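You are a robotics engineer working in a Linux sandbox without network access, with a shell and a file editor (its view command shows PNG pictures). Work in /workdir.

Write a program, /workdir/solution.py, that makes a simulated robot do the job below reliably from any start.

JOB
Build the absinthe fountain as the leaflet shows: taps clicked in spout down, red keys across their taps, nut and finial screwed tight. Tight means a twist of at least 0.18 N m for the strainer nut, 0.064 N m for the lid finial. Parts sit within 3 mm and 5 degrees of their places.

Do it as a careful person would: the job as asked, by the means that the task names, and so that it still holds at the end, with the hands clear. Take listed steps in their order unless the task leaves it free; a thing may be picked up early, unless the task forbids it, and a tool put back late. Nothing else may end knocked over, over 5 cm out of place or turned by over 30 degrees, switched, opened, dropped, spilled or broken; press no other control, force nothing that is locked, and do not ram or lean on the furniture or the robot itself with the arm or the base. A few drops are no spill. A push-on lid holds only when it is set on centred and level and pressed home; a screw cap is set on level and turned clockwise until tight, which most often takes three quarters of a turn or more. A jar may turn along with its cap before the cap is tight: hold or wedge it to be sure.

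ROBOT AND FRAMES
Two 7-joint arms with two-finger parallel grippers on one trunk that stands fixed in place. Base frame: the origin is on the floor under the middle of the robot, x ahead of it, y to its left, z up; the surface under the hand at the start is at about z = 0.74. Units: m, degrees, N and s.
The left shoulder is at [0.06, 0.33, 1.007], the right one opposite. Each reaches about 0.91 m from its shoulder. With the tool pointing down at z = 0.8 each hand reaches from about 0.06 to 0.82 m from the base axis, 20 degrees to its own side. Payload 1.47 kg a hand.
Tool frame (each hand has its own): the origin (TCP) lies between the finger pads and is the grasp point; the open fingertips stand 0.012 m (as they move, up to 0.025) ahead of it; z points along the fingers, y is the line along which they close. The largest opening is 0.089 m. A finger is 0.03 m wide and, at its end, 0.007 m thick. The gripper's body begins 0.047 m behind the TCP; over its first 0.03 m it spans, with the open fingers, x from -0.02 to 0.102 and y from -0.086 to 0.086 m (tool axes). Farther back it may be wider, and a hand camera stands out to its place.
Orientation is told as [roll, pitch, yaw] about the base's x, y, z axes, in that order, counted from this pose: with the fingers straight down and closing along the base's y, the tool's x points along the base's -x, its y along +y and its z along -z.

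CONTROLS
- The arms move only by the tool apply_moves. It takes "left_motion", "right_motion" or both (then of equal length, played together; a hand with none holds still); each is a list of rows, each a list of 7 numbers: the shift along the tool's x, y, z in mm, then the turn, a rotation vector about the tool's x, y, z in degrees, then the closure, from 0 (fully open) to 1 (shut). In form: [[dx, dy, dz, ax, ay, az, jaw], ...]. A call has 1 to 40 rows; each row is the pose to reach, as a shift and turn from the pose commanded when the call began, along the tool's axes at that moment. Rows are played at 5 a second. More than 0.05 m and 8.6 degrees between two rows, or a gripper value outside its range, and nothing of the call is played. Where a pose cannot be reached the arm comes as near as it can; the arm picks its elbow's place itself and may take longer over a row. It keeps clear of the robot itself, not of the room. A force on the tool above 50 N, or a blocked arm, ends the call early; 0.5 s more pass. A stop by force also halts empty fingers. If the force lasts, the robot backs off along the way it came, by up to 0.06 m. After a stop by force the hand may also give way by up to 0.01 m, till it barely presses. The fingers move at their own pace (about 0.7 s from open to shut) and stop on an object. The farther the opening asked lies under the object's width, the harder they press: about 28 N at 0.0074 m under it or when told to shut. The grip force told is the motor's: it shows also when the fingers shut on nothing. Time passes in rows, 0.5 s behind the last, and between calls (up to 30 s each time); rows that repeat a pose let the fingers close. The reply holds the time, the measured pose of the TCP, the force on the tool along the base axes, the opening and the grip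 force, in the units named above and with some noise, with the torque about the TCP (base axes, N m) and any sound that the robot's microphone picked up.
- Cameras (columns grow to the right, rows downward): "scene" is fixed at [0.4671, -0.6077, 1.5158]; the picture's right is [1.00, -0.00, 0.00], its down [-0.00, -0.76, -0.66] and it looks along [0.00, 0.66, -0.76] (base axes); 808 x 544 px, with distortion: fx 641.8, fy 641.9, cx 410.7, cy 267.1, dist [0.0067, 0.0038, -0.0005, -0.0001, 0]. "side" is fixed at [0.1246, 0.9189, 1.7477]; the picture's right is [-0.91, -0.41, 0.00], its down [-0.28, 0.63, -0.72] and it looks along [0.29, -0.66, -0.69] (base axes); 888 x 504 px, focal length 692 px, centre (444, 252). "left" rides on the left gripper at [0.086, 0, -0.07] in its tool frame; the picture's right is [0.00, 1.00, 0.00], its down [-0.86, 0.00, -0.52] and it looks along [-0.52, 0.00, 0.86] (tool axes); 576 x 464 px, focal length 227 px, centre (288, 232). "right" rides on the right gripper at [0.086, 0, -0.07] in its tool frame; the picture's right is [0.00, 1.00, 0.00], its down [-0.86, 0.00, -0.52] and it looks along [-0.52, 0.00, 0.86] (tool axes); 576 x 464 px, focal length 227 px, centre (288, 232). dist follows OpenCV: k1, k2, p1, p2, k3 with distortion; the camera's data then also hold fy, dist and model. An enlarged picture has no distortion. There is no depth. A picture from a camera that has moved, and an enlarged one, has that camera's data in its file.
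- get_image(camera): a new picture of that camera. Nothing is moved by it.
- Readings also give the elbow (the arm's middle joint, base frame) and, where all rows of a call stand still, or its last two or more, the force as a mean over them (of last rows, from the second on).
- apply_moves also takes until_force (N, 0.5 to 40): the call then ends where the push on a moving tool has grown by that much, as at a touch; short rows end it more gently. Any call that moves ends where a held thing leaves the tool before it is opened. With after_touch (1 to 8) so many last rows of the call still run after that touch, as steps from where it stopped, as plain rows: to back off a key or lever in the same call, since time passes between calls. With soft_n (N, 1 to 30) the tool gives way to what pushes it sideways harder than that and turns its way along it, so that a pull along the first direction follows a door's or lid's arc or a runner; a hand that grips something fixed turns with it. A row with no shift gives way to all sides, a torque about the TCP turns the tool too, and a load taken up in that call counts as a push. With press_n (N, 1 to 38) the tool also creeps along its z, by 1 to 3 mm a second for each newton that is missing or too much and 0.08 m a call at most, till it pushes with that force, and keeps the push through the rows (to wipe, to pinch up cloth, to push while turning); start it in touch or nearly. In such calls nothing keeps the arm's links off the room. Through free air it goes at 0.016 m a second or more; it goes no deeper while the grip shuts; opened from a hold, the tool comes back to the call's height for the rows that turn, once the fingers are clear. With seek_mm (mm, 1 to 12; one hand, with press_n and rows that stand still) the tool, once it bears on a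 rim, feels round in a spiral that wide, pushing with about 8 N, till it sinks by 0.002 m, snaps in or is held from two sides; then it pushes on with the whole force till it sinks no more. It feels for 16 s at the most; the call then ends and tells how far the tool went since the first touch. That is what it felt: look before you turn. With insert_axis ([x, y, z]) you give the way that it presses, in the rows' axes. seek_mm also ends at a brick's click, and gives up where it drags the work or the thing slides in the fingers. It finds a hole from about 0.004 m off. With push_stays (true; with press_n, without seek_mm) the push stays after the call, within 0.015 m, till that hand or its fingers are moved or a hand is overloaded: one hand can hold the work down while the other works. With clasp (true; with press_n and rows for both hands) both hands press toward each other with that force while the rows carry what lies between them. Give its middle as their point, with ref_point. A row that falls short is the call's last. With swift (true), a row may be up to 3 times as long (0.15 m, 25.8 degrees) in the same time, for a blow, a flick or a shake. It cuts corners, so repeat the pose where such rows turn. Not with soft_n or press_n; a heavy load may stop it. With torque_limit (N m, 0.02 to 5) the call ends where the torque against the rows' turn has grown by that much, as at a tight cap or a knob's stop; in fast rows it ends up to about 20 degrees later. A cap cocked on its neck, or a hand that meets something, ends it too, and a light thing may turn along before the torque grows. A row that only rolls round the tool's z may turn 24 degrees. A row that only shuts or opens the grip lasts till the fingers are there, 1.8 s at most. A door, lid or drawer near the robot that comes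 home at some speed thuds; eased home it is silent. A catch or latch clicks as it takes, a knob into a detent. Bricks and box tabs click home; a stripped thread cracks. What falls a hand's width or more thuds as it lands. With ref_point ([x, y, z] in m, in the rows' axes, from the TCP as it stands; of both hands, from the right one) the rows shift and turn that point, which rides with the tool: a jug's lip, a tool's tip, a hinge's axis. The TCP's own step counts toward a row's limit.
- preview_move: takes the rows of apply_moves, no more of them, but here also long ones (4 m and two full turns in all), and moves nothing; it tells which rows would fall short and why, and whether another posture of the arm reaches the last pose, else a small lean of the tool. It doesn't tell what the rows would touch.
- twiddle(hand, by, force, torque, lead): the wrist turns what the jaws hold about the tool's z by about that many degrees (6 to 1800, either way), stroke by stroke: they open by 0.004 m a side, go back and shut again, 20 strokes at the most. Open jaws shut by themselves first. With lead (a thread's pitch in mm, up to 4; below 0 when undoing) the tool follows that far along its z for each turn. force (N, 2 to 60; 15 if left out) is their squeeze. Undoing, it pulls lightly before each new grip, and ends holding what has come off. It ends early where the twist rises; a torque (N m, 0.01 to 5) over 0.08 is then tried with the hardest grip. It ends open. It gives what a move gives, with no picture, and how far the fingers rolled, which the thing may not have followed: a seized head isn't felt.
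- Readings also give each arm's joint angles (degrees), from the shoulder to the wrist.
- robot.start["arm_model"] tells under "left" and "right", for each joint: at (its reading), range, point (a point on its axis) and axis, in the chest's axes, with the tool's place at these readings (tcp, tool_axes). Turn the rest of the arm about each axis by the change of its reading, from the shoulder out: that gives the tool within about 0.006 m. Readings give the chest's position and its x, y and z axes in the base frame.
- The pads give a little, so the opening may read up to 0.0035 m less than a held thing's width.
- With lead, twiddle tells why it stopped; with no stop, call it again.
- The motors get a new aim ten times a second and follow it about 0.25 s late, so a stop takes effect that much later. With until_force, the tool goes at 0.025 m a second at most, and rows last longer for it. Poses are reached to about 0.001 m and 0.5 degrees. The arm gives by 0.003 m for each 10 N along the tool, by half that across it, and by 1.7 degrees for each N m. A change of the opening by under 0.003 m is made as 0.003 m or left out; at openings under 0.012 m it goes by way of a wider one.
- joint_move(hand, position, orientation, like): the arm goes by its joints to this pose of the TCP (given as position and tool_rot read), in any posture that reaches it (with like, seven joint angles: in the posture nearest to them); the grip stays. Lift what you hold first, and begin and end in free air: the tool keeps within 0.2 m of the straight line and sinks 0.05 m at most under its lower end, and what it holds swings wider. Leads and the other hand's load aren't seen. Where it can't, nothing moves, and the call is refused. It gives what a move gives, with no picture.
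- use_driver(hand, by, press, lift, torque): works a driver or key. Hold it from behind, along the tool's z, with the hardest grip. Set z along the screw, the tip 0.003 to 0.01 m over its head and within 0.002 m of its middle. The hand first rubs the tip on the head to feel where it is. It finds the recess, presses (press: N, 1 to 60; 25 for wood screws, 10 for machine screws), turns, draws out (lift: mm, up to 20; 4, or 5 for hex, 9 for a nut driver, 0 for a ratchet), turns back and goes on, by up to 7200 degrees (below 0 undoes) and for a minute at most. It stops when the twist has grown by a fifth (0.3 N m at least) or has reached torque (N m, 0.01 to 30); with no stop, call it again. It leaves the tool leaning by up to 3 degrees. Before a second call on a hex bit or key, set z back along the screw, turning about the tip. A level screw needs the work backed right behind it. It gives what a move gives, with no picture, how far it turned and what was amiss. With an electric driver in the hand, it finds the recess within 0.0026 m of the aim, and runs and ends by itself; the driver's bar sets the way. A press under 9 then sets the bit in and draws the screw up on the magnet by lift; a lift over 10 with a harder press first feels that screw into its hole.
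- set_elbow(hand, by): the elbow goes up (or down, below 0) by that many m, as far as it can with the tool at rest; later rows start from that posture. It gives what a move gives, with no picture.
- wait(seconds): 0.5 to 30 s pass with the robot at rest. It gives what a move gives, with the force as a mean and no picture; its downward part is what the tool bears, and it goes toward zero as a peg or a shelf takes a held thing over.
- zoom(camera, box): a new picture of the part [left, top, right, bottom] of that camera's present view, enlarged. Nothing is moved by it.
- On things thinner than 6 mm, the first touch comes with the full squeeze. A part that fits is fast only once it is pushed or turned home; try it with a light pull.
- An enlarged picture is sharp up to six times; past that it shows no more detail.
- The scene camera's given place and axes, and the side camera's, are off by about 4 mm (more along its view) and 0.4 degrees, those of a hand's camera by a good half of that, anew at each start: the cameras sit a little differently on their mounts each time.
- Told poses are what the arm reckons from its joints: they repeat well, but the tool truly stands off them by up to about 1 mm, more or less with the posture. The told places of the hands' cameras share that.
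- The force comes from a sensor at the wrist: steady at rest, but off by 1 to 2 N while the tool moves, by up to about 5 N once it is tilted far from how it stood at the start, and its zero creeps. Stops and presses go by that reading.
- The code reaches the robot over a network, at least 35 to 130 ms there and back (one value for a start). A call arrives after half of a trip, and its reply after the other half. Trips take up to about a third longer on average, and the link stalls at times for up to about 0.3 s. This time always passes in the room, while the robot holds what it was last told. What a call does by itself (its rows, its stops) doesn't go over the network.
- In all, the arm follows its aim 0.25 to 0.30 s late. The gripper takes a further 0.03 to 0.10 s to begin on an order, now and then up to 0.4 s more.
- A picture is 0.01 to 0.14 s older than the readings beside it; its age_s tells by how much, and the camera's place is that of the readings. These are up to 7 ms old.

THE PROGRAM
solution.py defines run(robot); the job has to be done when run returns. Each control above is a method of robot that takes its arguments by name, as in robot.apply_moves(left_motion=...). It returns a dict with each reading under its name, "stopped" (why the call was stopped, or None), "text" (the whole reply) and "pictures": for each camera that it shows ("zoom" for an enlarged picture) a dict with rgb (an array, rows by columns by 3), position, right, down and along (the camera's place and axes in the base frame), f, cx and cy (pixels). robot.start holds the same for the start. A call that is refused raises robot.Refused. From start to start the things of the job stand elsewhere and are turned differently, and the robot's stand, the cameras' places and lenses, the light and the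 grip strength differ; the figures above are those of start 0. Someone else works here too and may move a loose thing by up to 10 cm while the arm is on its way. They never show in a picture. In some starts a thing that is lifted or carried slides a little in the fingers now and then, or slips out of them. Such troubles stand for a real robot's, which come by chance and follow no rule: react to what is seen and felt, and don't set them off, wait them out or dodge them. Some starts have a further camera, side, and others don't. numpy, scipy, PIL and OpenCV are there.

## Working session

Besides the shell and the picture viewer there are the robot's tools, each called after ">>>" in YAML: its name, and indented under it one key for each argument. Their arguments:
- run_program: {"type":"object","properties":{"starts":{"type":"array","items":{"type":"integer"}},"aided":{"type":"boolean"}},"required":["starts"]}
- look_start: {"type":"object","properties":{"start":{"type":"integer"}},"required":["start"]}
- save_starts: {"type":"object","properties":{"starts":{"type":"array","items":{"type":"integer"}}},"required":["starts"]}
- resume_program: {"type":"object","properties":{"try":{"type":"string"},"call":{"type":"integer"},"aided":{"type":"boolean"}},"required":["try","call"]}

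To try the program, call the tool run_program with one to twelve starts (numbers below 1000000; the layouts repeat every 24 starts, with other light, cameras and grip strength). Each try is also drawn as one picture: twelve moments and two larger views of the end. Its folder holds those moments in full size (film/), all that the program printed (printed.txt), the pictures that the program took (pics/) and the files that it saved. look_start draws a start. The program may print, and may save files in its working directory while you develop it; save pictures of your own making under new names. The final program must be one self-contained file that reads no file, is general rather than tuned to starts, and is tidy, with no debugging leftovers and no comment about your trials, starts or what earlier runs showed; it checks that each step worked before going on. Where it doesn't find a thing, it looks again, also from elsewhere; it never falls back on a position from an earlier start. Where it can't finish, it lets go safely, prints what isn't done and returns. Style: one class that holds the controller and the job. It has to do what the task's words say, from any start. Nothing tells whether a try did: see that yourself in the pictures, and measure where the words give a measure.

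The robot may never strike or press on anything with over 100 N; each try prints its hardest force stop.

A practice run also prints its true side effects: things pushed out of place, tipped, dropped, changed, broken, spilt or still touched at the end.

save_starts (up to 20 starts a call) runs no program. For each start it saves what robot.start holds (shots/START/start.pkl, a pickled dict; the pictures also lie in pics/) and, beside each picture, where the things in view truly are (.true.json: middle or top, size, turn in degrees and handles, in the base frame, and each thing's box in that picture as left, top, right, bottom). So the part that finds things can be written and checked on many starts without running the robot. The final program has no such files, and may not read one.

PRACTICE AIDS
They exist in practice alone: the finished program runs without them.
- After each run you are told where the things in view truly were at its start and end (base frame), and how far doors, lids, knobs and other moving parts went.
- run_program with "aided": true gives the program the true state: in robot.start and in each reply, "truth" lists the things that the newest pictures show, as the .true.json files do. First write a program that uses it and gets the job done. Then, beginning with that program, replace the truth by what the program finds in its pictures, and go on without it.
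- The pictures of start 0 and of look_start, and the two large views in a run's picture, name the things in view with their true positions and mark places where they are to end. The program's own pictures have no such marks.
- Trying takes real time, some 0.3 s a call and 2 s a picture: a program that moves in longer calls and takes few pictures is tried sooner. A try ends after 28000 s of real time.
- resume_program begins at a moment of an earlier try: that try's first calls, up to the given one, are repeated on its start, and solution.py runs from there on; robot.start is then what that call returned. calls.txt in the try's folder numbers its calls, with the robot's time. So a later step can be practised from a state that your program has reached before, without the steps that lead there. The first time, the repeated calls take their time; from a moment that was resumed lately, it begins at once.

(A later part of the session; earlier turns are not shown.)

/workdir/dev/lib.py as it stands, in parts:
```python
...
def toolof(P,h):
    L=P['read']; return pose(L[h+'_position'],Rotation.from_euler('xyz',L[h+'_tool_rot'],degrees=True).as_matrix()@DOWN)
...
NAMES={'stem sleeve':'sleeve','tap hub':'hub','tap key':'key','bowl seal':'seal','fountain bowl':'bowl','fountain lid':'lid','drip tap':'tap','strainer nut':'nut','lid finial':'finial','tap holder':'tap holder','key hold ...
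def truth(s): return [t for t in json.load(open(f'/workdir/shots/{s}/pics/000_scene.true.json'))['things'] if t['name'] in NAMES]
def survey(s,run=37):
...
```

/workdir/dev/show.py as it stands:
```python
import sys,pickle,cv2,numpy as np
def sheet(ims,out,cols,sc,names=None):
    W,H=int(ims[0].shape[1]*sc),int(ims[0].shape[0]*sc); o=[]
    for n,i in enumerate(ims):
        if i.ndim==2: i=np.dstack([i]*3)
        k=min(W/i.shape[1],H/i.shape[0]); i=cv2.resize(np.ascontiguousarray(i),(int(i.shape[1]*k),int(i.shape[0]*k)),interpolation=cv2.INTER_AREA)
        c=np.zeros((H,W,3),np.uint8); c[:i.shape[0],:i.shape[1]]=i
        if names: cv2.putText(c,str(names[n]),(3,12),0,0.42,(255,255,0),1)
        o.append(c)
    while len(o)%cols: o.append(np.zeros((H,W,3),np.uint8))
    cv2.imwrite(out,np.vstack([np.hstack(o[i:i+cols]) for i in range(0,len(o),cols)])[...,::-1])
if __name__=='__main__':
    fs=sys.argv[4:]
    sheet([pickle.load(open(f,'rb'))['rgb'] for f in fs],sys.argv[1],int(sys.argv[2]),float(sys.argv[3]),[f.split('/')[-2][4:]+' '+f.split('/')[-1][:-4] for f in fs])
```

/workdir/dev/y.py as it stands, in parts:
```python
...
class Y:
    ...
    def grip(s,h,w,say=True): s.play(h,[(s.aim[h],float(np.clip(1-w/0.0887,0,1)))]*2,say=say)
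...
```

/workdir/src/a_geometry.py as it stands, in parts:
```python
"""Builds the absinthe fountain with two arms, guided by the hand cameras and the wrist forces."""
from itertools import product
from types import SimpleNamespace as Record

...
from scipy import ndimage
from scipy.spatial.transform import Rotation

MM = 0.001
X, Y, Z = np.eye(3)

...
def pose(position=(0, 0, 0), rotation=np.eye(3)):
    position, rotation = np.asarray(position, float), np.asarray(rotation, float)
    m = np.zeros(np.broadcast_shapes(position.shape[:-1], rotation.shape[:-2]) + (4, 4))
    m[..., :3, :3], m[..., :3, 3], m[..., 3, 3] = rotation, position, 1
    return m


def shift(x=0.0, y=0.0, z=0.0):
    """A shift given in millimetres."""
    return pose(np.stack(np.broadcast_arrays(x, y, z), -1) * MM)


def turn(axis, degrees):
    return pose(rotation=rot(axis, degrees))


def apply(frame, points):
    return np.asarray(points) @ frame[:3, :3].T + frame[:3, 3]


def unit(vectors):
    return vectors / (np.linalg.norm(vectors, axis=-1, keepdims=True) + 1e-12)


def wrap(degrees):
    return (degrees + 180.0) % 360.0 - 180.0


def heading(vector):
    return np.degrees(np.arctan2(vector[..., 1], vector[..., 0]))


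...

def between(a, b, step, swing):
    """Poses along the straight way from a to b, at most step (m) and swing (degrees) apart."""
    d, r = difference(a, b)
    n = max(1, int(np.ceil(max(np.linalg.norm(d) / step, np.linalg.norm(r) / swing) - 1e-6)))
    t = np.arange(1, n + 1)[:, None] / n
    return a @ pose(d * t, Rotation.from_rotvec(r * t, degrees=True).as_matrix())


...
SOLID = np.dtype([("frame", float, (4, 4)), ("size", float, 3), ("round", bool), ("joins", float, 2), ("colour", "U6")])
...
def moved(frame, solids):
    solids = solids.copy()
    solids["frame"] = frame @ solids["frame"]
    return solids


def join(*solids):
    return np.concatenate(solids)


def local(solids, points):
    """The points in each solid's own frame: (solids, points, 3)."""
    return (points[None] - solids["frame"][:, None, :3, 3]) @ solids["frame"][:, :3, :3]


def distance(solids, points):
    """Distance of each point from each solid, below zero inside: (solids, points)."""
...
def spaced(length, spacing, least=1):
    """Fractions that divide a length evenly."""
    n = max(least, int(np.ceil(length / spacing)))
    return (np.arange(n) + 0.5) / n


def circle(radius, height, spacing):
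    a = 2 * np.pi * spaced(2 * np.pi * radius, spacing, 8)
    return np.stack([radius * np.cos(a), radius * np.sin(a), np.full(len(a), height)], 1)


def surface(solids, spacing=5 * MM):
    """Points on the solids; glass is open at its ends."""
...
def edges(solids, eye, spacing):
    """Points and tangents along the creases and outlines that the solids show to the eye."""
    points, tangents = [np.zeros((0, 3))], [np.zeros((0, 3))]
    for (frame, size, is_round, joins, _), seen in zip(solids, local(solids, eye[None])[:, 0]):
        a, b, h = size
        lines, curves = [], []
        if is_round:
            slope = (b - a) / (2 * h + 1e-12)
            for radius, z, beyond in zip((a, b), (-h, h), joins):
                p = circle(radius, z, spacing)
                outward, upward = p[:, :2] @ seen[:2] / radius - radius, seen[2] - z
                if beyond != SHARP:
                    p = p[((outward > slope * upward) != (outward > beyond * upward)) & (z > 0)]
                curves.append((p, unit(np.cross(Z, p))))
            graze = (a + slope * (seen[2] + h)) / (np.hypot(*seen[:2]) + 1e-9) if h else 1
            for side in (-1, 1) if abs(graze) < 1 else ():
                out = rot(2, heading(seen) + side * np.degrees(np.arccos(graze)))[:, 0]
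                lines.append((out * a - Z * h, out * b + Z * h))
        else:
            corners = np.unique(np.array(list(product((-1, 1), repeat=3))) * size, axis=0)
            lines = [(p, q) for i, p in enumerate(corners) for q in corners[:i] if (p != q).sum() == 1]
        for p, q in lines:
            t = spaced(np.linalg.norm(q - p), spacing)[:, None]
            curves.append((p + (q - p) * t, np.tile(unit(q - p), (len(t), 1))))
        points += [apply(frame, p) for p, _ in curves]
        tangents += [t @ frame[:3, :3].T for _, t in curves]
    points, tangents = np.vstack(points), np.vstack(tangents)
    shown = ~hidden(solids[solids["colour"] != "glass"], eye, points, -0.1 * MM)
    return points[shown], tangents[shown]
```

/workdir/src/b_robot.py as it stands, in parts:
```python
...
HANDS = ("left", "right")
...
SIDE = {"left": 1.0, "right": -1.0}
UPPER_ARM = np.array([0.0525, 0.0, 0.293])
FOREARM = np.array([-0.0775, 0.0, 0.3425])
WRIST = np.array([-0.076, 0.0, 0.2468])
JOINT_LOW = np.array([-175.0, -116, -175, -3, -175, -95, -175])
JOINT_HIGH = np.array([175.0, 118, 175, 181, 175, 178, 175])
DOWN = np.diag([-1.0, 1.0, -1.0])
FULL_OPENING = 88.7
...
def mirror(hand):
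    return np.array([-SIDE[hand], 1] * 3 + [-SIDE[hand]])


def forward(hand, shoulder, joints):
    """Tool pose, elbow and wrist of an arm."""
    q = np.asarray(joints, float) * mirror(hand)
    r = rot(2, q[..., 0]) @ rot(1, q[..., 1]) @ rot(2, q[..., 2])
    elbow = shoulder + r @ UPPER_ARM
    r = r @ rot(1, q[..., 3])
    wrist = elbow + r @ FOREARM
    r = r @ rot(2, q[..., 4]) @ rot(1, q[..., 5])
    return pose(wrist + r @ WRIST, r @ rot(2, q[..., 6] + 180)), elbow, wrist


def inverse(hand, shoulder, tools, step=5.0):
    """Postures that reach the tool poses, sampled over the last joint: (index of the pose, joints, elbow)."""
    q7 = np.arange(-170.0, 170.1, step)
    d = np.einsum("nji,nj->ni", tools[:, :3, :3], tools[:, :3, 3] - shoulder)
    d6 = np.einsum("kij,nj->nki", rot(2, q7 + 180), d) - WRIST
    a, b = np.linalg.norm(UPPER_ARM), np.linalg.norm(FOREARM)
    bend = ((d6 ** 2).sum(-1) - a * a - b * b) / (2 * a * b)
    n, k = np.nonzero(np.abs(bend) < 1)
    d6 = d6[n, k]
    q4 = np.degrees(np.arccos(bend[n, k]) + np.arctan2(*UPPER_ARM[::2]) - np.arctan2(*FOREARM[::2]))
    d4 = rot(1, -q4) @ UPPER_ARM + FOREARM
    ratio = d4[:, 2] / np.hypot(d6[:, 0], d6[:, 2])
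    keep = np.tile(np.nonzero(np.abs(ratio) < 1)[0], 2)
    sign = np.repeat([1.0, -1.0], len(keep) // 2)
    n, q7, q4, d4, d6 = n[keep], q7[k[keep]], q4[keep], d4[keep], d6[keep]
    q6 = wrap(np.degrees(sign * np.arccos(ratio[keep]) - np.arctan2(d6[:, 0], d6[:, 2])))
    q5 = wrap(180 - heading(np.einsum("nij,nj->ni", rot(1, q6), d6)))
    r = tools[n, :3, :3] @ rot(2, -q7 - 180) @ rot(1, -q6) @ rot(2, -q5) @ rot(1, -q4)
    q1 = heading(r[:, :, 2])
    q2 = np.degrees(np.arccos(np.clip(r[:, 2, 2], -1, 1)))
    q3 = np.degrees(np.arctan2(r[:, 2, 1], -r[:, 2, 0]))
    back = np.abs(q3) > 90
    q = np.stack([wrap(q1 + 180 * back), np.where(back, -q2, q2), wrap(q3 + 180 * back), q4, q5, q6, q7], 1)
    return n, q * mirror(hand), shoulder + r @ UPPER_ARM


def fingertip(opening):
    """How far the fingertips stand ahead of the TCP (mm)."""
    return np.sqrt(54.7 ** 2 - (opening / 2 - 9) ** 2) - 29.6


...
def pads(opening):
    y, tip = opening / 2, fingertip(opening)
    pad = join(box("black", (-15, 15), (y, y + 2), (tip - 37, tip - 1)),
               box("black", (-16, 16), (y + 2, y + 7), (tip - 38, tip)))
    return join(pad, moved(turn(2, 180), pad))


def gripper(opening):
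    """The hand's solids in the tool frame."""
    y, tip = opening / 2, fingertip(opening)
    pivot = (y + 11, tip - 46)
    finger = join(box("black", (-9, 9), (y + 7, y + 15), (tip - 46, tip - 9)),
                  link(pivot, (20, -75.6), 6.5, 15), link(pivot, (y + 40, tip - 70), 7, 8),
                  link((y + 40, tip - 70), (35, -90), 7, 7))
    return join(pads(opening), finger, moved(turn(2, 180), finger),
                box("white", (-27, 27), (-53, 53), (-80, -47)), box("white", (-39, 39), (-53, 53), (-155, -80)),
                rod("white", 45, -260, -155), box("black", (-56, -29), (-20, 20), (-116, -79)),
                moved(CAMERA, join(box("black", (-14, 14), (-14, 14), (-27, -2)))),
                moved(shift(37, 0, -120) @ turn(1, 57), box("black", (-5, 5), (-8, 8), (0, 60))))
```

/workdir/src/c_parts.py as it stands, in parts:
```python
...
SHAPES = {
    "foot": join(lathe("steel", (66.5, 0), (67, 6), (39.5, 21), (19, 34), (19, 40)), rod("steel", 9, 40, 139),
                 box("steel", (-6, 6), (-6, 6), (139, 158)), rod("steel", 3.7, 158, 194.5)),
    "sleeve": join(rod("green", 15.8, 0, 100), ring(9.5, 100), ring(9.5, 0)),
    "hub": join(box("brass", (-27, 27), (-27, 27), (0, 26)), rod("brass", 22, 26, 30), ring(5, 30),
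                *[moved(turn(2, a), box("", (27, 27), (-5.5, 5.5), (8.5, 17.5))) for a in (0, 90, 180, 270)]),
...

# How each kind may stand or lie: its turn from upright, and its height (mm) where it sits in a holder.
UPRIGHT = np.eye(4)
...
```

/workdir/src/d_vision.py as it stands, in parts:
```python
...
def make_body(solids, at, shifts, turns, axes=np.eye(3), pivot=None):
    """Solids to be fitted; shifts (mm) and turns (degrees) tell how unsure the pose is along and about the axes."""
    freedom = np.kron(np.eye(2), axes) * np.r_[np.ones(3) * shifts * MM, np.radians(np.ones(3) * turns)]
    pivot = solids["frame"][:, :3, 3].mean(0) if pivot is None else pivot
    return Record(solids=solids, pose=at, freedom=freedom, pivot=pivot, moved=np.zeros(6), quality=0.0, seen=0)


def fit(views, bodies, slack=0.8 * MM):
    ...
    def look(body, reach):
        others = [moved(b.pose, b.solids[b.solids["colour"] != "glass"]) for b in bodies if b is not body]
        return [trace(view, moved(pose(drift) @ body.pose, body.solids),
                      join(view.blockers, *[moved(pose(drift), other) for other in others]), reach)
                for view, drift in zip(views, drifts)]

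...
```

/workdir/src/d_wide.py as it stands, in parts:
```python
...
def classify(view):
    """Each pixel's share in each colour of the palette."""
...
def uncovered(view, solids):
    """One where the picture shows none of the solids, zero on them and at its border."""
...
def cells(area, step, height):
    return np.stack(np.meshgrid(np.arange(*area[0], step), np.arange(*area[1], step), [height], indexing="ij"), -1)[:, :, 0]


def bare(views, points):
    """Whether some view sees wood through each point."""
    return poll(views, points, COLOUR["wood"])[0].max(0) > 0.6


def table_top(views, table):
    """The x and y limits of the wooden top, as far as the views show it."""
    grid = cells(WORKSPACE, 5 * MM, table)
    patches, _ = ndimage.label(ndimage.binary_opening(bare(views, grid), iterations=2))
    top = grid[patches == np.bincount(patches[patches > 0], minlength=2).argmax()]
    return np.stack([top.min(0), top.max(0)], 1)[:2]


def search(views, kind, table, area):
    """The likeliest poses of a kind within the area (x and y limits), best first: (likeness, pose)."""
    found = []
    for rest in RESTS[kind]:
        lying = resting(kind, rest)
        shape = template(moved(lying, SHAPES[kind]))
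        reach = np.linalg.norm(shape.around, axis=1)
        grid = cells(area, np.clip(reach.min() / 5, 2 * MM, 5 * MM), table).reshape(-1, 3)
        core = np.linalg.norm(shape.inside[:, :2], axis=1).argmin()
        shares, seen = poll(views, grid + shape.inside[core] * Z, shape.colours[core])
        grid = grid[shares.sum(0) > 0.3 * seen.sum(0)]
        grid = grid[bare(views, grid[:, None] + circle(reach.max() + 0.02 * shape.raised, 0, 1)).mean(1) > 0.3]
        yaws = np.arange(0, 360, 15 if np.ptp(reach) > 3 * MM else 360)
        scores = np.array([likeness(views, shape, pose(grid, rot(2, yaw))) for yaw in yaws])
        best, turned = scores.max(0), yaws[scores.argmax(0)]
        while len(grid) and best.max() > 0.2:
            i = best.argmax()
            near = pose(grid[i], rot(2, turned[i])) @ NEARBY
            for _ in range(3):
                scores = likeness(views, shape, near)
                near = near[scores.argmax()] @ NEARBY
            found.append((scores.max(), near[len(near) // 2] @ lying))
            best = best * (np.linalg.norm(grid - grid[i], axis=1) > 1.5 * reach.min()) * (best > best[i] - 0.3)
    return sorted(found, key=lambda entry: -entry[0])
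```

```bash
cd /workdir && python3 - <<'E'
p='src/a_geometry.py'; s=open(p).read()
s=s.replace("from itertools import product\n","from functools import lru_cache\nfrom itertools import product\n").replace("from scipy.spatial.transform import Rotation","from scipy.sparse.csgraph import dijkstra\nfrom scipy.spatial import cKDTree\nfrom scipy.spatial.transform import Rotation")
s=s.replace('''def between(a, b''','''def about(point, degrees):
    """A turn about the vertical through a point."""
    return pose(point) @ turn(2, degrees) @ pose(-point)


def between(a, b''')
s=s.replace('''def local(solids, points):''','''NOTHING = np.zeros(0, SOLID)


def opaque(solids):
    return solids[solids["colour"] != "glass"]


def half_sizes(solids):
    """Half the extent of each solid along its own axes."""
    size = solids["size"].copy()
    size[solids["round"], :2] = size[solids["round"], :2].max(1, keepdims=True)
    return size


def lowest(solids):
    """The height of each solid's lowest point."""
    x, y, z = (np.abs(solids["frame"][:, 2, :3]) * half_sizes(solids)).T
    return solids["frame"][:, 2, 3] - np.where(solids["round"], np.hypot(x, y), x + y) - z


def local(solids, points):''')
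s=s.replace('solids[solids["colour"] != "glass"], eye','opaque(solids), eye')
open(p,'w').write(s)

p='src/d_vision.py'; s=open(p).read()
s=s.replace('''b.solids[b.solids["colour"] != "glass"]''','opaque(b.solids)')
open(p,'w').write(s)

p='src/b_robot.py'; s=open(p).read()
s=s.replace('''UPPER_ARM = np.array''','''SHOULDER = {hand: np.array([0.06, 0.33 * SIDE[hand], 1.007]) for hand in HANDS}
UPPER_ARM = np.array''',1)
s=s.replace("def forward(hand, shoulder, joints)","def forward(hand, joints)").replace("elbow = shoulder + r","elbow = SHOULDER[hand] + r")
s=s.replace('''def inverse(hand, shoulder, tools, step=5.0):
    """Postures that reach the tool poses, sampled over the last joint: (index of the pose, joints, elbow)."""
    q7 = np.arange(-170.0, 170.1, step)
''','''def inverse(hand, tools):
    """Postures that reach the tool poses, two for each value tried for the last joint: (strain, joints)."""
    q7 = np.arange(-165.0, 165.1, 7.5)
''').replace("tools[:, :3, 3] - shoulder)","tools[:, :3, 3] - SHOULDER[hand])")
s=s.replace('''    n, q7, q4, d4, d6 = n[keep], q7[k[keep]], q4[keep], d4[keep], d6[keep]
''','''    strain, joints = np.full((len(tools), 2 * len(q7)), np.inf), np.zeros((len(tools), 2 * len(q7), 7))
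    n, slot, q7, q4, d4, d6 = n[keep], 2 * k[keep] + (sign < 0), q7[k[keep]], q4[keep], d4[keep], d6[keep]
''')
s=s.replace('''    return n, q * mirror(hand), shoulder + r @ UPPER_ARM
''','''    spare = np.minimum(q - JOINT_LOW, JOINT_HIGH - q)
    effort = 3 * (0.3 - (r @ UPPER_ARM)[:, 2]) + np.abs(q5) / 150 + np.abs(q[:, 2]) / 300
    effort += (np.maximum(30 - spare, 0) ** 2).sum(1) / 900
    strain[n, slot], joints[n, slot] = np.where((spare > 0).all(1), effort, np.inf), q * mirror(hand)
    return strain, joints


def follow(hand, ways):
    """The easiest posture for each way, which is a few tool poses near each other: (strain, joints at each pose)."""
    strain, joints = inverse(hand, ways.reshape(-1, 4, 4))
    strain, joints = strain.reshape(*ways.shape[:2], -1).max(1), joints.reshape(*ways.shape[:2], -1, 7)
    strain[np.ptp(joints[..., 4:], axis=1).max(-1) > 40] = np.inf
    best, each = strain.argmin(1), np.arange(len(ways))
    return strain[each, best], joints[each, :, best]


def arm_balls(tool, elbow, wrist):
    """Centres and radii of balls that cover the forearm and the wrist."""
    t = np.linspace(0, 1, 8)[:, None]
    flange = apply(tool, (0, 0, -0.247))
    centres = np.vstack([elbow + (wrist - elbow) * t, (wrist + flange) / 2])
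    return centres, np.r_[np.linspace(0.095, 0.07, 8), 0.065]
''')
s=s.replace("JOINT_LOW = np.array([-175.0, -116, -175, -3, -175, -95, -175])\nJOINT_HIGH = np.array([175.0, 118, 175, 181, 175, 178, 175])","JOINT_LOW = np.array([-165.0, -105, -165, 38, -165, -80, -168])\nJOINT_HIGH = np.array([165.0, 105, 165, 170, 165, 155, 168])")
s=s.replace("def gripper(opening):\n    \"\"\"The hand's solids in the tool frame.\"\"\"","@lru_cache(None)\ndef gripper(opening):\n    \"\"\"The hand's solids in the tool frame: first the pads, then the fingers, then the rest.\"\"\"")
open(p,'w').write(s)

p='src/c_parts.py'; s=open(p).read()
i=s.index('# How each kind may stand')
s=s[:i]+'''SKINS = {kind: surface(solids, 3 * MM) for kind, solids in SHAPES.items()}

# How each kind may stand or lie: its turn from upright, and its height (mm) where it sits in a holder.
UPRIGHT = np.eye(4)
RESTS = {
    "foot": [(UPRIGHT, 0)],
    "bowl": [(UPRIGHT, 0)],
    "lid": [(UPRIGHT, 0)],
    "sleeve": [(UPRIGHT, 0), (turn(1, 90), 0)],
    "hub": [(UPRIGHT, 0), (turn(1, 90), 0), (turn(1, 180), 0)],
    "nut": [(UPRIGHT, 0), (turn(1, 88), 0), (turn(1, 180), 0)],
    "key": [(UPRIGHT, 0), (UPRIGHT, 6), (turn(0, 104), 0)],
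    "finial": [(UPRIGHT, 0), (turn(1, 100), 0)],
    "tap holder": [(UPRIGHT, 0)],
    "key holder": [(UPRIGHT, 0)],
    "seal": [(UPRIGHT, 0)],
    "tap": [(turn(0, 90), 0), (turn(0, -90), 0)],
}
COUNT = {"tap": 4, "key": 4}
TAP_SLOTS = shift(-17.5, np.array([-78, -26, 26, 78]), 25)

# The moves that leave a kind looking and fitting the same.
ROUND = turn(2, np.arange(0, 360, 15))
SYMMETRY = {
    "sleeve": np.concatenate([ROUND, shift(z=100) @ turn(0, 180) @ ROUND]),
    "seal": np.concatenate([ROUND, shift(z=8) @ turn(0, 180) @ ROUND]),
    "hub": ROUND[::6], "key": ROUND[::12], "tap": ROUND[:1],
    "foot": ROUND, "bowl": ROUND, "nut": ROUND, "lid": ROUND, "finial": ROUND,
}

# Where the pads may close on each kind: a frame whose y is the closing line, the width there,
# and how far past that point the fingertips should reach (mm).
PINCHES = {
    "foot": [(shift(z=184), 7.4, 12)],
    "sleeve": [(shift(z=82), 31.6, 17)],
    "hub": [(shift(z=14), 54, 12)],
    "tap": [(shift(-22, 0, -1) @ turn(2, a), 6, 6) for a in (0, 180)]
    + [(shift(7, 0, -3.85) @ turn(0, 90) @ turn(2, a), 29.7, 8) for a in (0, 180)],
    "key": [(shift(z=26), 5.6, 6), (shift(z=25) @ turn(2, 90), 22.6, 8)],
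    "seal": [(shift(z=5), 42, 4)],
    "bowl": [(shift(0, 49.3, 76) @ turn(2, a), 5.5, 15) for a in (0, 180)],
    "nut": [(shift(z=60), 25.6, 12), (shift(z=28), 22, 12)],
    "lid": [(shift(z=33), 22, 6)],
    "finial": [(shift(z=11), 23, 9)],
}


def resting(kind, rest):
    """The pose of a kind that rests with its middle over the origin."""
    turned, height = rest
    points = apply(turned, SKINS[kind])
    low, high = points.min(0), points.max(0)
    return pose((-(low[0] + high[0]) / 2, -(low[1] + high[1]) / 2, height * MM - low[2])) @ turned


def make_thing(kind, at):
    return Record(kind=kind, pose=at, built=False)


def solids_of(*things):
    return join(NOTHING, *[moved(thing.pose, SHAPES[thing.kind]) for thing in things])


def skin_of(*things):
    return np.vstack([np.zeros((0, 3))] + [apply(thing.pose, SKINS[thing.kind]) for thing in things])
'''
open(p,'w').write(s)
E
cat >> src/d_wide.py <<'E'


def find_clutter(views, area, things):
    """Points on whatever may stand on or beside the wooden top and is none of the known things."""
    step = 10 * MM
    grid = cells(((area[0, 0] + step, 1.15), (-0.7, 0.7)), step, TABLE)
    known = cKDTree(skin_of(*things)[:, :2]).query(grid[..., :2])[0] < 20 * MM
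    covered = ndimage.binary_opening(~bare(views, grid) & ~known, np.ones((2, 2)))
    heights = np.arange(0, 0.26, step)
    space = grid[:, :, None] + heights[:, None] * Z
    filled = np.logical_and.accumulate(~bare(views, space), axis=2) & covered[..., None]
    beside = area[1, 0] - grid[..., 1:2]
    filled &= (beside < -2 * step) | (heights < 1.5 * beside)
    return space[filled & ~ndimage.binary_erosion(filled, border_value=1)]
E
sed -i 's/^X, Y, Z = np.eye(3)$/X, Y, Z = np.eye(3)\nTABLE = 0.74/' src/a_geometry.py
sed -i 's/def table_top(views, table)/def table_top(views)/; s/cells(WORKSPACE, 5 \* MM, table)/cells(WORKSPACE, 5 * MM, TABLE)/; s/def search(views, kind, table, area)/def search(views, kind, area)/; s/2 \* MM, 5 \* MM), table)/2 * MM, 5 * MM), TABLE)/' src/d_wide.py
cat > src/e_planning.py <<'E'


# ---------------------------------------------------------------- planning: room, grips and routes

AMPLE = 15 * MM


def room_for(solids, world):
    """How far the solids stay from the world's points, up to an ample distance."""
    centres, radii = solids["frame"][:, :3, 3], np.linalg.norm(half_sizes(solids), axis=1) + AMPLE
    close = world.query(centres, distance_upper_bound=radii.max())[0] < radii
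    if not close.any():
        return AMPLE
    near = np.unique(np.concatenate(world.query_ball_point(centres[close], radii[close], return_sorted=False)))
    return min(AMPLE, distance(solids[close], world.data[near]).min())


def room(hand, joints, solids, world):
    """How far an arm, with these solids on its tool, stays from the world and the table."""
    tool, elbow, wrist = forward(hand, joints)
    centres, radii = arm_balls(tool, elbow, wrist)
    solids = moved(tool, solids)
    gaps = np.minimum(world.query(centres, distance_upper_bound=0.12)[0], centres[:, 2] - TABLE) - radii
    return min(gaps.min(), lowest(solids).min() - TABLE, room_for(solids, world))


def crowding(gap):
    """The cost of having little room."""
    return np.inf if gap < MM else 2 * (1 - gap / AMPLE) ** 2 + 2 * MM / gap


def cheapest(bounds, evaluate, tries=np.inf):
    """The cheapest of some options; evaluate(i) gives option i or None, and costs no less than bounds[i]."""
    best = None
    for count, i in enumerate(np.argsort(bounds)):
        if count >= tries or not bounds[i] < (best.cost if best else np.inf):
            break
        option = evaluate(i)
        if option and option.cost < (best.cost if best else np.inf):
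            best = option
    return best


@lru_cache(None)
def grip_choices(kind):
    """For each pinch and lean of the hand, the grips that the kind's own shape allows, best first."""
    choices = []
    offsets = np.array(list(product(np.arange(-12, 12.1, 2), np.arange(2, 19.0))))
    for (frame, width, depth), lean in product(PINCHES[kind], np.arange(-180, 180, 10)):
        aside, past = offsets[offsets[:, 1] <= depth].T
        costs = 2 / np.minimum(15 - np.abs(aside), past) + np.abs(aside) / 40 + (depth - past) / 40
        tools = frame @ pose(rotation=DOWN) @ turn(1, lean) @ shift(aside, 0, past - fingertip(width))
        skin = SKINS[kind][np.linalg.norm(SKINS[kind] - frame[:3, 3], axis=1) < 0.08]
        skin = skin[np.abs(apply(np.linalg.inv(frame), skin)[:, 1]) > (width / 2 + 1) * MM]
        if kind == "bowl":
            skin = skin[:0]
        fingers = pads(width)
        free = [not len(skin) or distance(moved(tool, fingers), skin).min() > 0.5 * MM for tool in tools]
        order = [i for i in np.argsort(costs) if free[i]]
        choices.append([Record(tool=tools[i], width=width, cost=costs[i]) for i in order])
    return choices


def grips(kind, *places):
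    """The best grip for each pinch and lean, with which the pads clear the table at all these places."""
    def clears(grip):
        return all(lowest(moved(place @ grip.tool, pads(grip.width))).min() > TABLE + 1.2 * MM for place in places)

    best = [next(filter(clears, choices), None) for choices in grip_choices(kind)]
    return [grip for grip in best if grip]


def opening_for(grip):
    return min(grip.width + 14, FULL_OPENING)


def stances(hand, chosen, places, leads, world):
    """For each grip that can be used at one of the places, the cheapest way to do it: {index of the grip: stance}.

    The hand must be able to back off along its fingers, and to carry the thing along the leads (shifts in the room).
    """
    tools = places[None] @ np.array([grip.tool for grip in chosen]).reshape(-1, 1, 4, 4)
    g, p = np.nonzero(tools[..., 2, 2] < -0.05)
    if not len(g):
        return {}
    ways = np.stack([tools[g, p], tools[g, p] @ shift(z=-25), tools[g, p] @ shift(z=-BACK_OFF)]
                    + [pose(lead) @ tools[g, p] for lead in leads], 1)
    strain, joints = follow(hand, ways)
    strain += 0.7 * (1 + ways[:, 0, 2, 2])

    def evaluate(i):
        solids = gripper(opening_for(chosen[g[i]]))
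        gaps = []
        for q in joints[i]:
            gaps.append(room(hand, q, solids, world))
            if gaps[-1] < MM:
                return None
        body = room(hand, joints[i, 0], solids[12:], world)
        return Record(cost=strain[i] + crowding(min(gaps)) / 3 + crowding(body - 3 * MM) + crowding(gaps[2] - 4 * MM),
                      place=places[p[i]], index=p[i], joints=joints[i], tool=ways[i, 0])

    found = {k: cheapest(np.where(g == k, strain, np.inf), evaluate, 8) for k in np.unique(g)}
    return {k: stance for k, stance in found.items() if stance}


def route(hand, start, goal, solids, world, random):
    """Postures to pass through, joint by joint, from one posture to another; None if no way is found."""
    ends = forward(hand, np.array([start, goal]))[0]
    spare = np.array([room(hand, q, solids, world) for q in (start, goal)])

    def free(joints):
        away = np.linalg.norm(forward(hand, joints)[0][:3, 3] - ends[:, :3, 3], axis=1)
        return room(hand, joints, solids, world) > min(AMPLE, (spare + 0.1 * away).min()) - 2 * MM

    def passable(a, b):
        count = int(np.abs(b - a) @ (1, 1, 0.7, 0.7, 0.4, 0.4, 0.2) / 1.5) + 1
        return all(free(a + (b - a) * t) for t in random.permutation(spaced(count, 1)))

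    if passable(start, goal):
        return [goal]
    blends = start + (goal - start) * np.clip(random.uniform(-0.4, 1.4, (120, 1)), 0, 1)
    tools = forward(hand, blends)[0]
    inward = unit((SHOULDER[hand] - tools[:, :3, 3]) * (1, 1, 0))
    steps = Z + inward * random.uniform(-0.3, 1, (120, 1)) + random.normal(size=(120, 3)) * 0.4
    strain, joints = inverse(hand, pose(steps * random.uniform(0.02, 0.18, (120, 1))) @ tools)
    strain += np.abs(joints - blends[:, None]).sum(-1) / 30
    nodes = [joints[i, k] for i, k in enumerate(strain.argmin(1)) if strain[i, k] < np.inf]
    nodes = np.array([start, goal] + list(filter(free, nodes)))
    lengths = np.linalg.norm((nodes[:, None] - nodes) * (2, 2, 1.5, 1.5, 1, 1, 0.5), axis=-1) + 20
    checked = set()
    for _ in range(300):
        before = dijkstra(lengths, indices=0, return_predecessors=True)[1]
        if before[1] < 0:
            break
        path = [1]
        while path[0] != 0:
            path.insert(0, before[path[0]])
        for a, b in zip(path, path[1:]):
            if (a, b) not in checked and not passable(nodes[a], nodes[b]):
                lengths[a, b] = lengths[b, a] = 0
                break
            checked.add((a, b))
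        else:
            return list(nodes[path[1:]])
    return None
E
sed -i 's/^AMPLE = 15 \* MM$/AMPLE = 15 * MM\nBACK_OFF = 60.0/' src/e_planning.py
sed -i "s/\[a-d\]_/[a-e]_/" dev/lib.py
cat > dev/t.py <<'E'
from lib import *
import time
for k in PINCHES:
    t=time.time(); c=grip_choices(k); g=grips(k,pose((0.5,0,0.74))@resting(k,(UPRIGHT,6.3 if k=='tap' else 0))); print(k,sum(len(x)>0 for x in c),len(g),f'{time.time()-t:.1f}s')
    if k in('tap','seal','key'):
        for x in g:
            if x.tool[2,2]<-0.3 and x.tool[1,1]>-0.5: print('  ',x.width,round(np.degrees(np.arctan2(np.hypot(*x.tool[:2,2])*np.sign(x.tool[:2,2].sum()),-x.tool[2,2]))),np.round((x.tool@shift(z=fingertip(x.width)))[:3,3]/MM,1),round(x.cost,2),end=';')
        print()
E
python3 dev/t.py
```

```text
foot 31 31 0.8s
sleeve 36 36 0.0s
hub 36 23 0.3s
tap 124 32 1.7s
   6 70 [-16.4   0.   -3.1] 0.33;   6 60 [-16.8   0.   -4. ] 0.33;   6 50 [-17.4   0.   -4.9] 0.33;   6 40 [-19.7   0.   -6.9] 0.38;   6 30 [-22.5   0.   -8.2] 0.43;   6 20 [-23.7   0.   -8. ] 0.43;   6 10 [-24.9   0.   -7.6] 0.43;   6 0 [-24.   0.  -7.] 0.38;   6 -10 [-29.    0.   -5.9] 0.48;   6 -20 [-31.6   0.   -3.9] 0.53;   6 -30 [-33.7   0.   -1.2] 0.65;
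key 61 52 0.4s
   5.6 70 [ 9.1  0.  33.3] 0.65;   5.6 60 [ 8.5  0.  32.7] 0.8;   5.6 50 [ 9.5  0.  31.1] 0.8;   5.6 40 [10.2  0.  29.4] 0.8;   5.6 30 [ 2.   0.  22.5] 0.55;   5.6 20 [ 1.7  0.  21.3] 0.43;   5.6 10 [ 1.   0.  20.1] 0.33;   5.6 0 [ 0.  0. 20.] 0.33;   5.6 -10 [-1.   0.  20.1] 0.33;   5.6 -20 [-1.7  0.  21.3] 0.43;   5.6 -30 [-2.   0.  22.5] 0.55;   5.6 -40 [-10.2   0.   29.4] 0.8;   5.6 -50 [-9.5  0.  31.1] 0.8;   5.6 -60 [-8.5  0.  32.7] 0.8;   5.6 -70 [-9.1  0.  33.3] 0.65;   22.6 70 [ 0.   7.5 22.3] 0.25;   22.6 60 [ 0.   6.9 21. ] 0.25;   22.6 50 [ 0.   6.1 19.9] 0.25;   22.6 40 [ 0.   5.1 18.9] 0.25;   22.6 30 [ 0.   4.  18.1] 0.25;   22.6 20 [ 0.   2.7 17.5] 0.25;   22.6 10 [ 0.   1.4 17.1] 0.25;   22.6 0 [ 0.  0. 17.] 0.25;   22.6 -10 [-0.  -1.4 17.1] 0.25;   22.6 -20 [-0.  -2.7 17.5] 0.25;   22.6 -30 [-0.  -4.  18.1] 0.25;   22.6 -40 [-0.  -5.1 18.9] 0.25;   22.6 -50 [-0.  -6.1 19.9] 0.25;   22.6 -60 [-0.  -6.9 21. ] 0.25;   22.6 -70 [-0.  -7.5 22.3] 0.25;
seal 36 7 0.2s
   42 30 [11.4  0.   9.3] 1.35;   42 20 [12.   0.   7.2] 1.35;   42 10 [12.3  0.   4.1] 0.99;   42 0 [0. 0. 2.] 0.69;   42 -10 [-12.3   0.    4.1] 0.99;   42 -20 [-12.    0.    7.2] 1.35;   42 -30 [-11.4   0.    9.3] 1.35;
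bowl 72 72 0.1s
nut 69 69 0.7s
lid 21 21 3.9s
finial 36 21 0.2s
```

```bash
cd /workdir && python3 - <<'E'
p='src/c_parts.py'; s=open(p).read()
s=s.replace('"seal": [(shift(z=5), 42, 4)]','"seal": [(shift(z=6.5), 42, 5)]')
s=s.replace('''    "tap": [(shift(-22, 0, -1) @ turn(2, a), 6, 6) for a in (0, 180)]''','''    "tap": [(shift(-24, 0, -3) @ turn(2, a), 6, 6) for a in (0, 180)]''')
open(p,'w').write(s)
p='src/b_robot.py'; s=open(p).read()
s+='''

def arm_skin(hand, joints, opening):
    """Points on an arm and its hand."""
    tool, elbow, wrist = forward(hand, joints)
    centres, radii = arm_balls(tool, elbow, wrist)
    ball = np.vstack([circle(np.cos(a), np.sin(a), 0.35) for a in np.linspace(-1.4, 1.4, 9)])
    return np.vstack([apply(tool, surface(gripper(opening), 7 * MM)), (centres[:, None] + radii[:, None, None] * ball).reshape(-1, 3)])
'''
open(p,'w').write(s)
p='src/d_wide.py'; s=open(p).read()
s+='''

def middle(thing):
    skin = skin_of(thing)
    return (skin.min(0) + skin.max(0)) / 2


def on_table(thing, unsure, turns):
    """A thing to be fitted that may have slid (mm) and turned (degrees) on the table."""
    return make_body(SHAPES[thing.kind], thing.pose, (unsure, unsure, 0.6), (0, 0, turns))


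def rate(views, kind, at, likely=1.0):
    """A thing fitted to wide views, with a score for how sure it is."""
    thing = make_thing(kind, at)
    body = on_table(thing, 3, 8)
    fit(views, [body], 1.2 * MM)
    thing.pose, thing.score = body.pose, likely * body.quality
    return thing


def candidates(views, kind, area, count):
    """Things of a kind that the views may show."""
    found = [rate(views, kind, at, likely) for likely, at in search(views, kind, area)[:count + 3]]
    lying = [thing for thing in found if kind in ("nut", "finial") and abs(thing.pose[2, 2]) < 0.5]
    return found + [rate(views, kind, about(middle(thing), 180) @ thing.pose, 0.78) for thing in lying[:2]]


def taps_in(views, holder):
    """The taps that the holder may hold, with their pegs to either side."""
    return [rate(views, "tap", holder.pose @ turn(2, a) @ slot, 0.8) for a in (0, 180) for slot in TAP_SLOTS]


def recognise(views, area, known):
    """The things on the table besides the known ones; each keeps the other poses that it may be in as rivals."""
    def cover(things):
        for view in views:
            view.open &= uncovered(view, solids_of(*things))
            view.blockers = join(view.blockers, opaque(solids_of(*things)))

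    def choose(found, count):
        for _ in range(count):
            best = max(found, key=lambda thing: thing.score, default=None)
            if best and best.score > 0.3:
                near = [np.linalg.norm(middle(thing) - middle(best)) < 20 * MM + 0.3 * np.ptp(SKINS[best.kind]) for thing in found]
                best.rivals = [thing.pose for thing, close in zip(found, near)
                               if close and thing is not best and thing.score > 0.6 * best.score]
                found = [thing for thing, close in zip(found, near) if not close]
                things.append(best)
                if best.kind != "tap holder":
                    cover([best])

    def lacking(kind):
        return COUNT.get(kind, 1) - sum(thing.kind == kind for thing in known + things)

    things = []
    for view in views:
        view.open, view.blockers = uncovered(view, view.hands), view.hands
    cover(known)
    for kind in RESTS:
        if lacking(kind):
            choose(candidates(views, kind, area, lacking(kind)), lacking(kind))
        if things and things[-1].kind == kind == "tap holder":
            holder = things[-1]
            choose(taps_in(views, holder), lacking("tap"))
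            cover([holder])
    return things
'''
open(p,'w').write(s)
p='src/c_parts.py'; s=open(p).read()
s=s.replace("pose=at, built=False)","pose=at, built=False, score=0.0, rivals=[])")
open(p,'w').write(s)
E
cat > dev/t.py <<'E'
from lib import *
import time
for s in map(int,sys.argv[1:]):
    VP=survey(s); views=[v for v,P in VP]
    for v,P in VP:
        v.shares=classify(v); v.hands=moved(toolof(P,P['cam']),gripper(88.7)[:14])
        v.open=uncovered(v,v.hands)
    tr=truth(s); t0=time.time(); area=table_top(views); T=recognise(views,area,[]); cl=find_clutter(views,area,T); out=[]
    for t in T:
        d=[np.linalg.norm((np.array(x['centre'])-middle(t))[:2])*1000 for x in tr if NAMES[x['name']]==t.kind]
        e=''
        if t.kind in('nut','finial'): x=[x for x in tr if NAMES[x['name']]==t.kind][0]; e=f"y{wrap(heading(t.pose[:3,2])-x['yaw']):.0f}"
        out.append(f"{t.kind}:{t.score:.2f}"+(f"({min(d):.0f}{e})" if d else '')+'r'*len(t.rivals))
    print(s,' '.join(out),len(cl),f'{time.time()-t0:.1f}s')
    pickle.dump((T,area,cl),open(f'/workdir/tmp/world{s}.pkl','wb'))
    im=np.zeros((500,700,3),np.uint8)
    for P,c in ((cl,0),(skin_of(*T),1)):
        P=P[np.argsort(P[:,2])]
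        for x,y,z in P: cv2.circle(im,(int(350-y*500),int(600-x*500)),2-c*2,(int(60+(z-.74)*700),)*3 if c==0 else (0,255,int((z-.74)*1200)),-1)
    cv2.imwrite(f'/workdir/tmp/c{s}.png',im)
E
(python3 dev/t.py 0 1 2 3 > tmp/o1 & python3 dev/t.py 4 5 6 7 > tmp/o2; wait; cat tmp/o1 tmp/o2); python3 - <<'E'
import sys; sys.path.insert(0,'/workdir/dev')
from show import *
sheet([cv2.imread(f'/workdir/tmp/c{s}.png') for s in (0,1,3,4,6,7)],'/workdir/tmp/s1.png',3,0.7)
E
```

```text
0 foot:0.59 bowl:0.49(3) lid:0.68(1) sleeve:0.54(2) hub:0.57(3)r nut:0.58(2y-180)rr key:0.56(3)r key:0.53(1) key:0.49(2)r key:0.46(1)r finial:0.57(7y72)rr tap holder:0.57(0)r tap:0.51(2)r tap:0.49(2)r tap:0.48(1)r tap:0.48(2)r key holder:0.73rr seal:0.65(2) 21781 28.8s
1 foot:0.59 bowl:0.53(1) lid:0.68(0) sleeve:0.54(1) hub:0.61(1)r nut:0.55(1y-179)r key:0.53(0)r key:0.47(1)r key:0.46(1)r key:0.46(1) finial:0.55(5y67)rr tap holder:0.57(1) tap:0.50(2)r tap:0.50(1)r tap:0.50(1)r tap:0.48(1)r key holder:0.68rr seal:0.63(1) 21876 32.2s
2 foot:0.59 bowl:0.58(0) lid:0.70(0) sleeve:0.58(1) hub:0.55(2)r nut:0.63(1y-179)r key:0.55(2)r key:0.55(1)r key:0.54(1) key:0.52(1)r finial:0.67(4y70)rr tap holder:0.66 tap:0.51(2)r tap:0.50(2)r tap:0.50(1)r tap:0.48(1)r key holder:0.77(1)rr seal:0.65(1) 21911 31.4s
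3 foot:0.61 bowl:0.55(1) lid:0.74(1) sleeve:0.62(1) hub:0.64(1)r nut:0.66(1y-180)r key:0.55(1)r key:0.53(1)r key:0.50(1)r finial:0.66(7y69)rr tap holder:0.62(1) tap:0.54(2)r tap:0.53(0)r tap:0.53(1)r tap:0.52(1)r key holder:0.73rr seal:0.65(1) 21608 32.6s
4 foot:0.57 bowl:0.47(2) lid:0.68(2) sleeve:0.52(2) hub:0.46(2)rr nut:0.58(2y-180)r key:0.53(1)r key:0.51(1)r key:0.51(2)r key:0.50(1) finial:0.62(3y71)rr tap holder:0.55(2) tap:0.51(2)r tap:0.50(2) tap:0.49(2)r tap:0.49(2)r key holder:0.70r seal:0.63(2) 19591 25.3s
5 foot:0.61 bowl:0.59(1) lid:0.70(1) sleeve:0.60(1) hub:0.64(0)r nut:0.53(1y180)rr key:0.58(1)r key:0.53(1)r key:0.53(0)r key:0.47(0) finial:0.63(3y68)rr tap holder:0.64(1) tap:0.53(1)r tap:0.53(1)r tap:0.53(1) tap:0.49(1) key holder:0.72rr seal:0.66(1) 23665 32.9s
6 foot:0.60 bowl:0.52(2) lid:0.69(1) sleeve:0.63(0) hub:0.64(1)r nut:0.68(0y-180)rr key:0.61(1)r key:0.59(1)r key:0.52(1) key:0.50(1)r finial:0.66(4y68)rr tap holder:0.65 tap:0.52(1)r tap:0.51(1)r tap:0.51(2)r tap:0.50(2)r key holder:0.74(1)r seal:0.68(0) 19135 31.5s
7 foot:0.59 bowl:0.51(3) lid:0.70(2) sleeve:0.62(1) hub:0.66(1)r nut:0.57(1y180)r key:0.55(1)r key:0.55(1) key:0.54(1)r key:0.53(1)r finial:0.57(5y60)rr tap holder:0.63(1) tap:0.52(1)r tap:0.52(1)r tap:0.51(1)r tap:0.49(1)r key holder:0.77r seal:0.69(0) 17171 26.8s
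```

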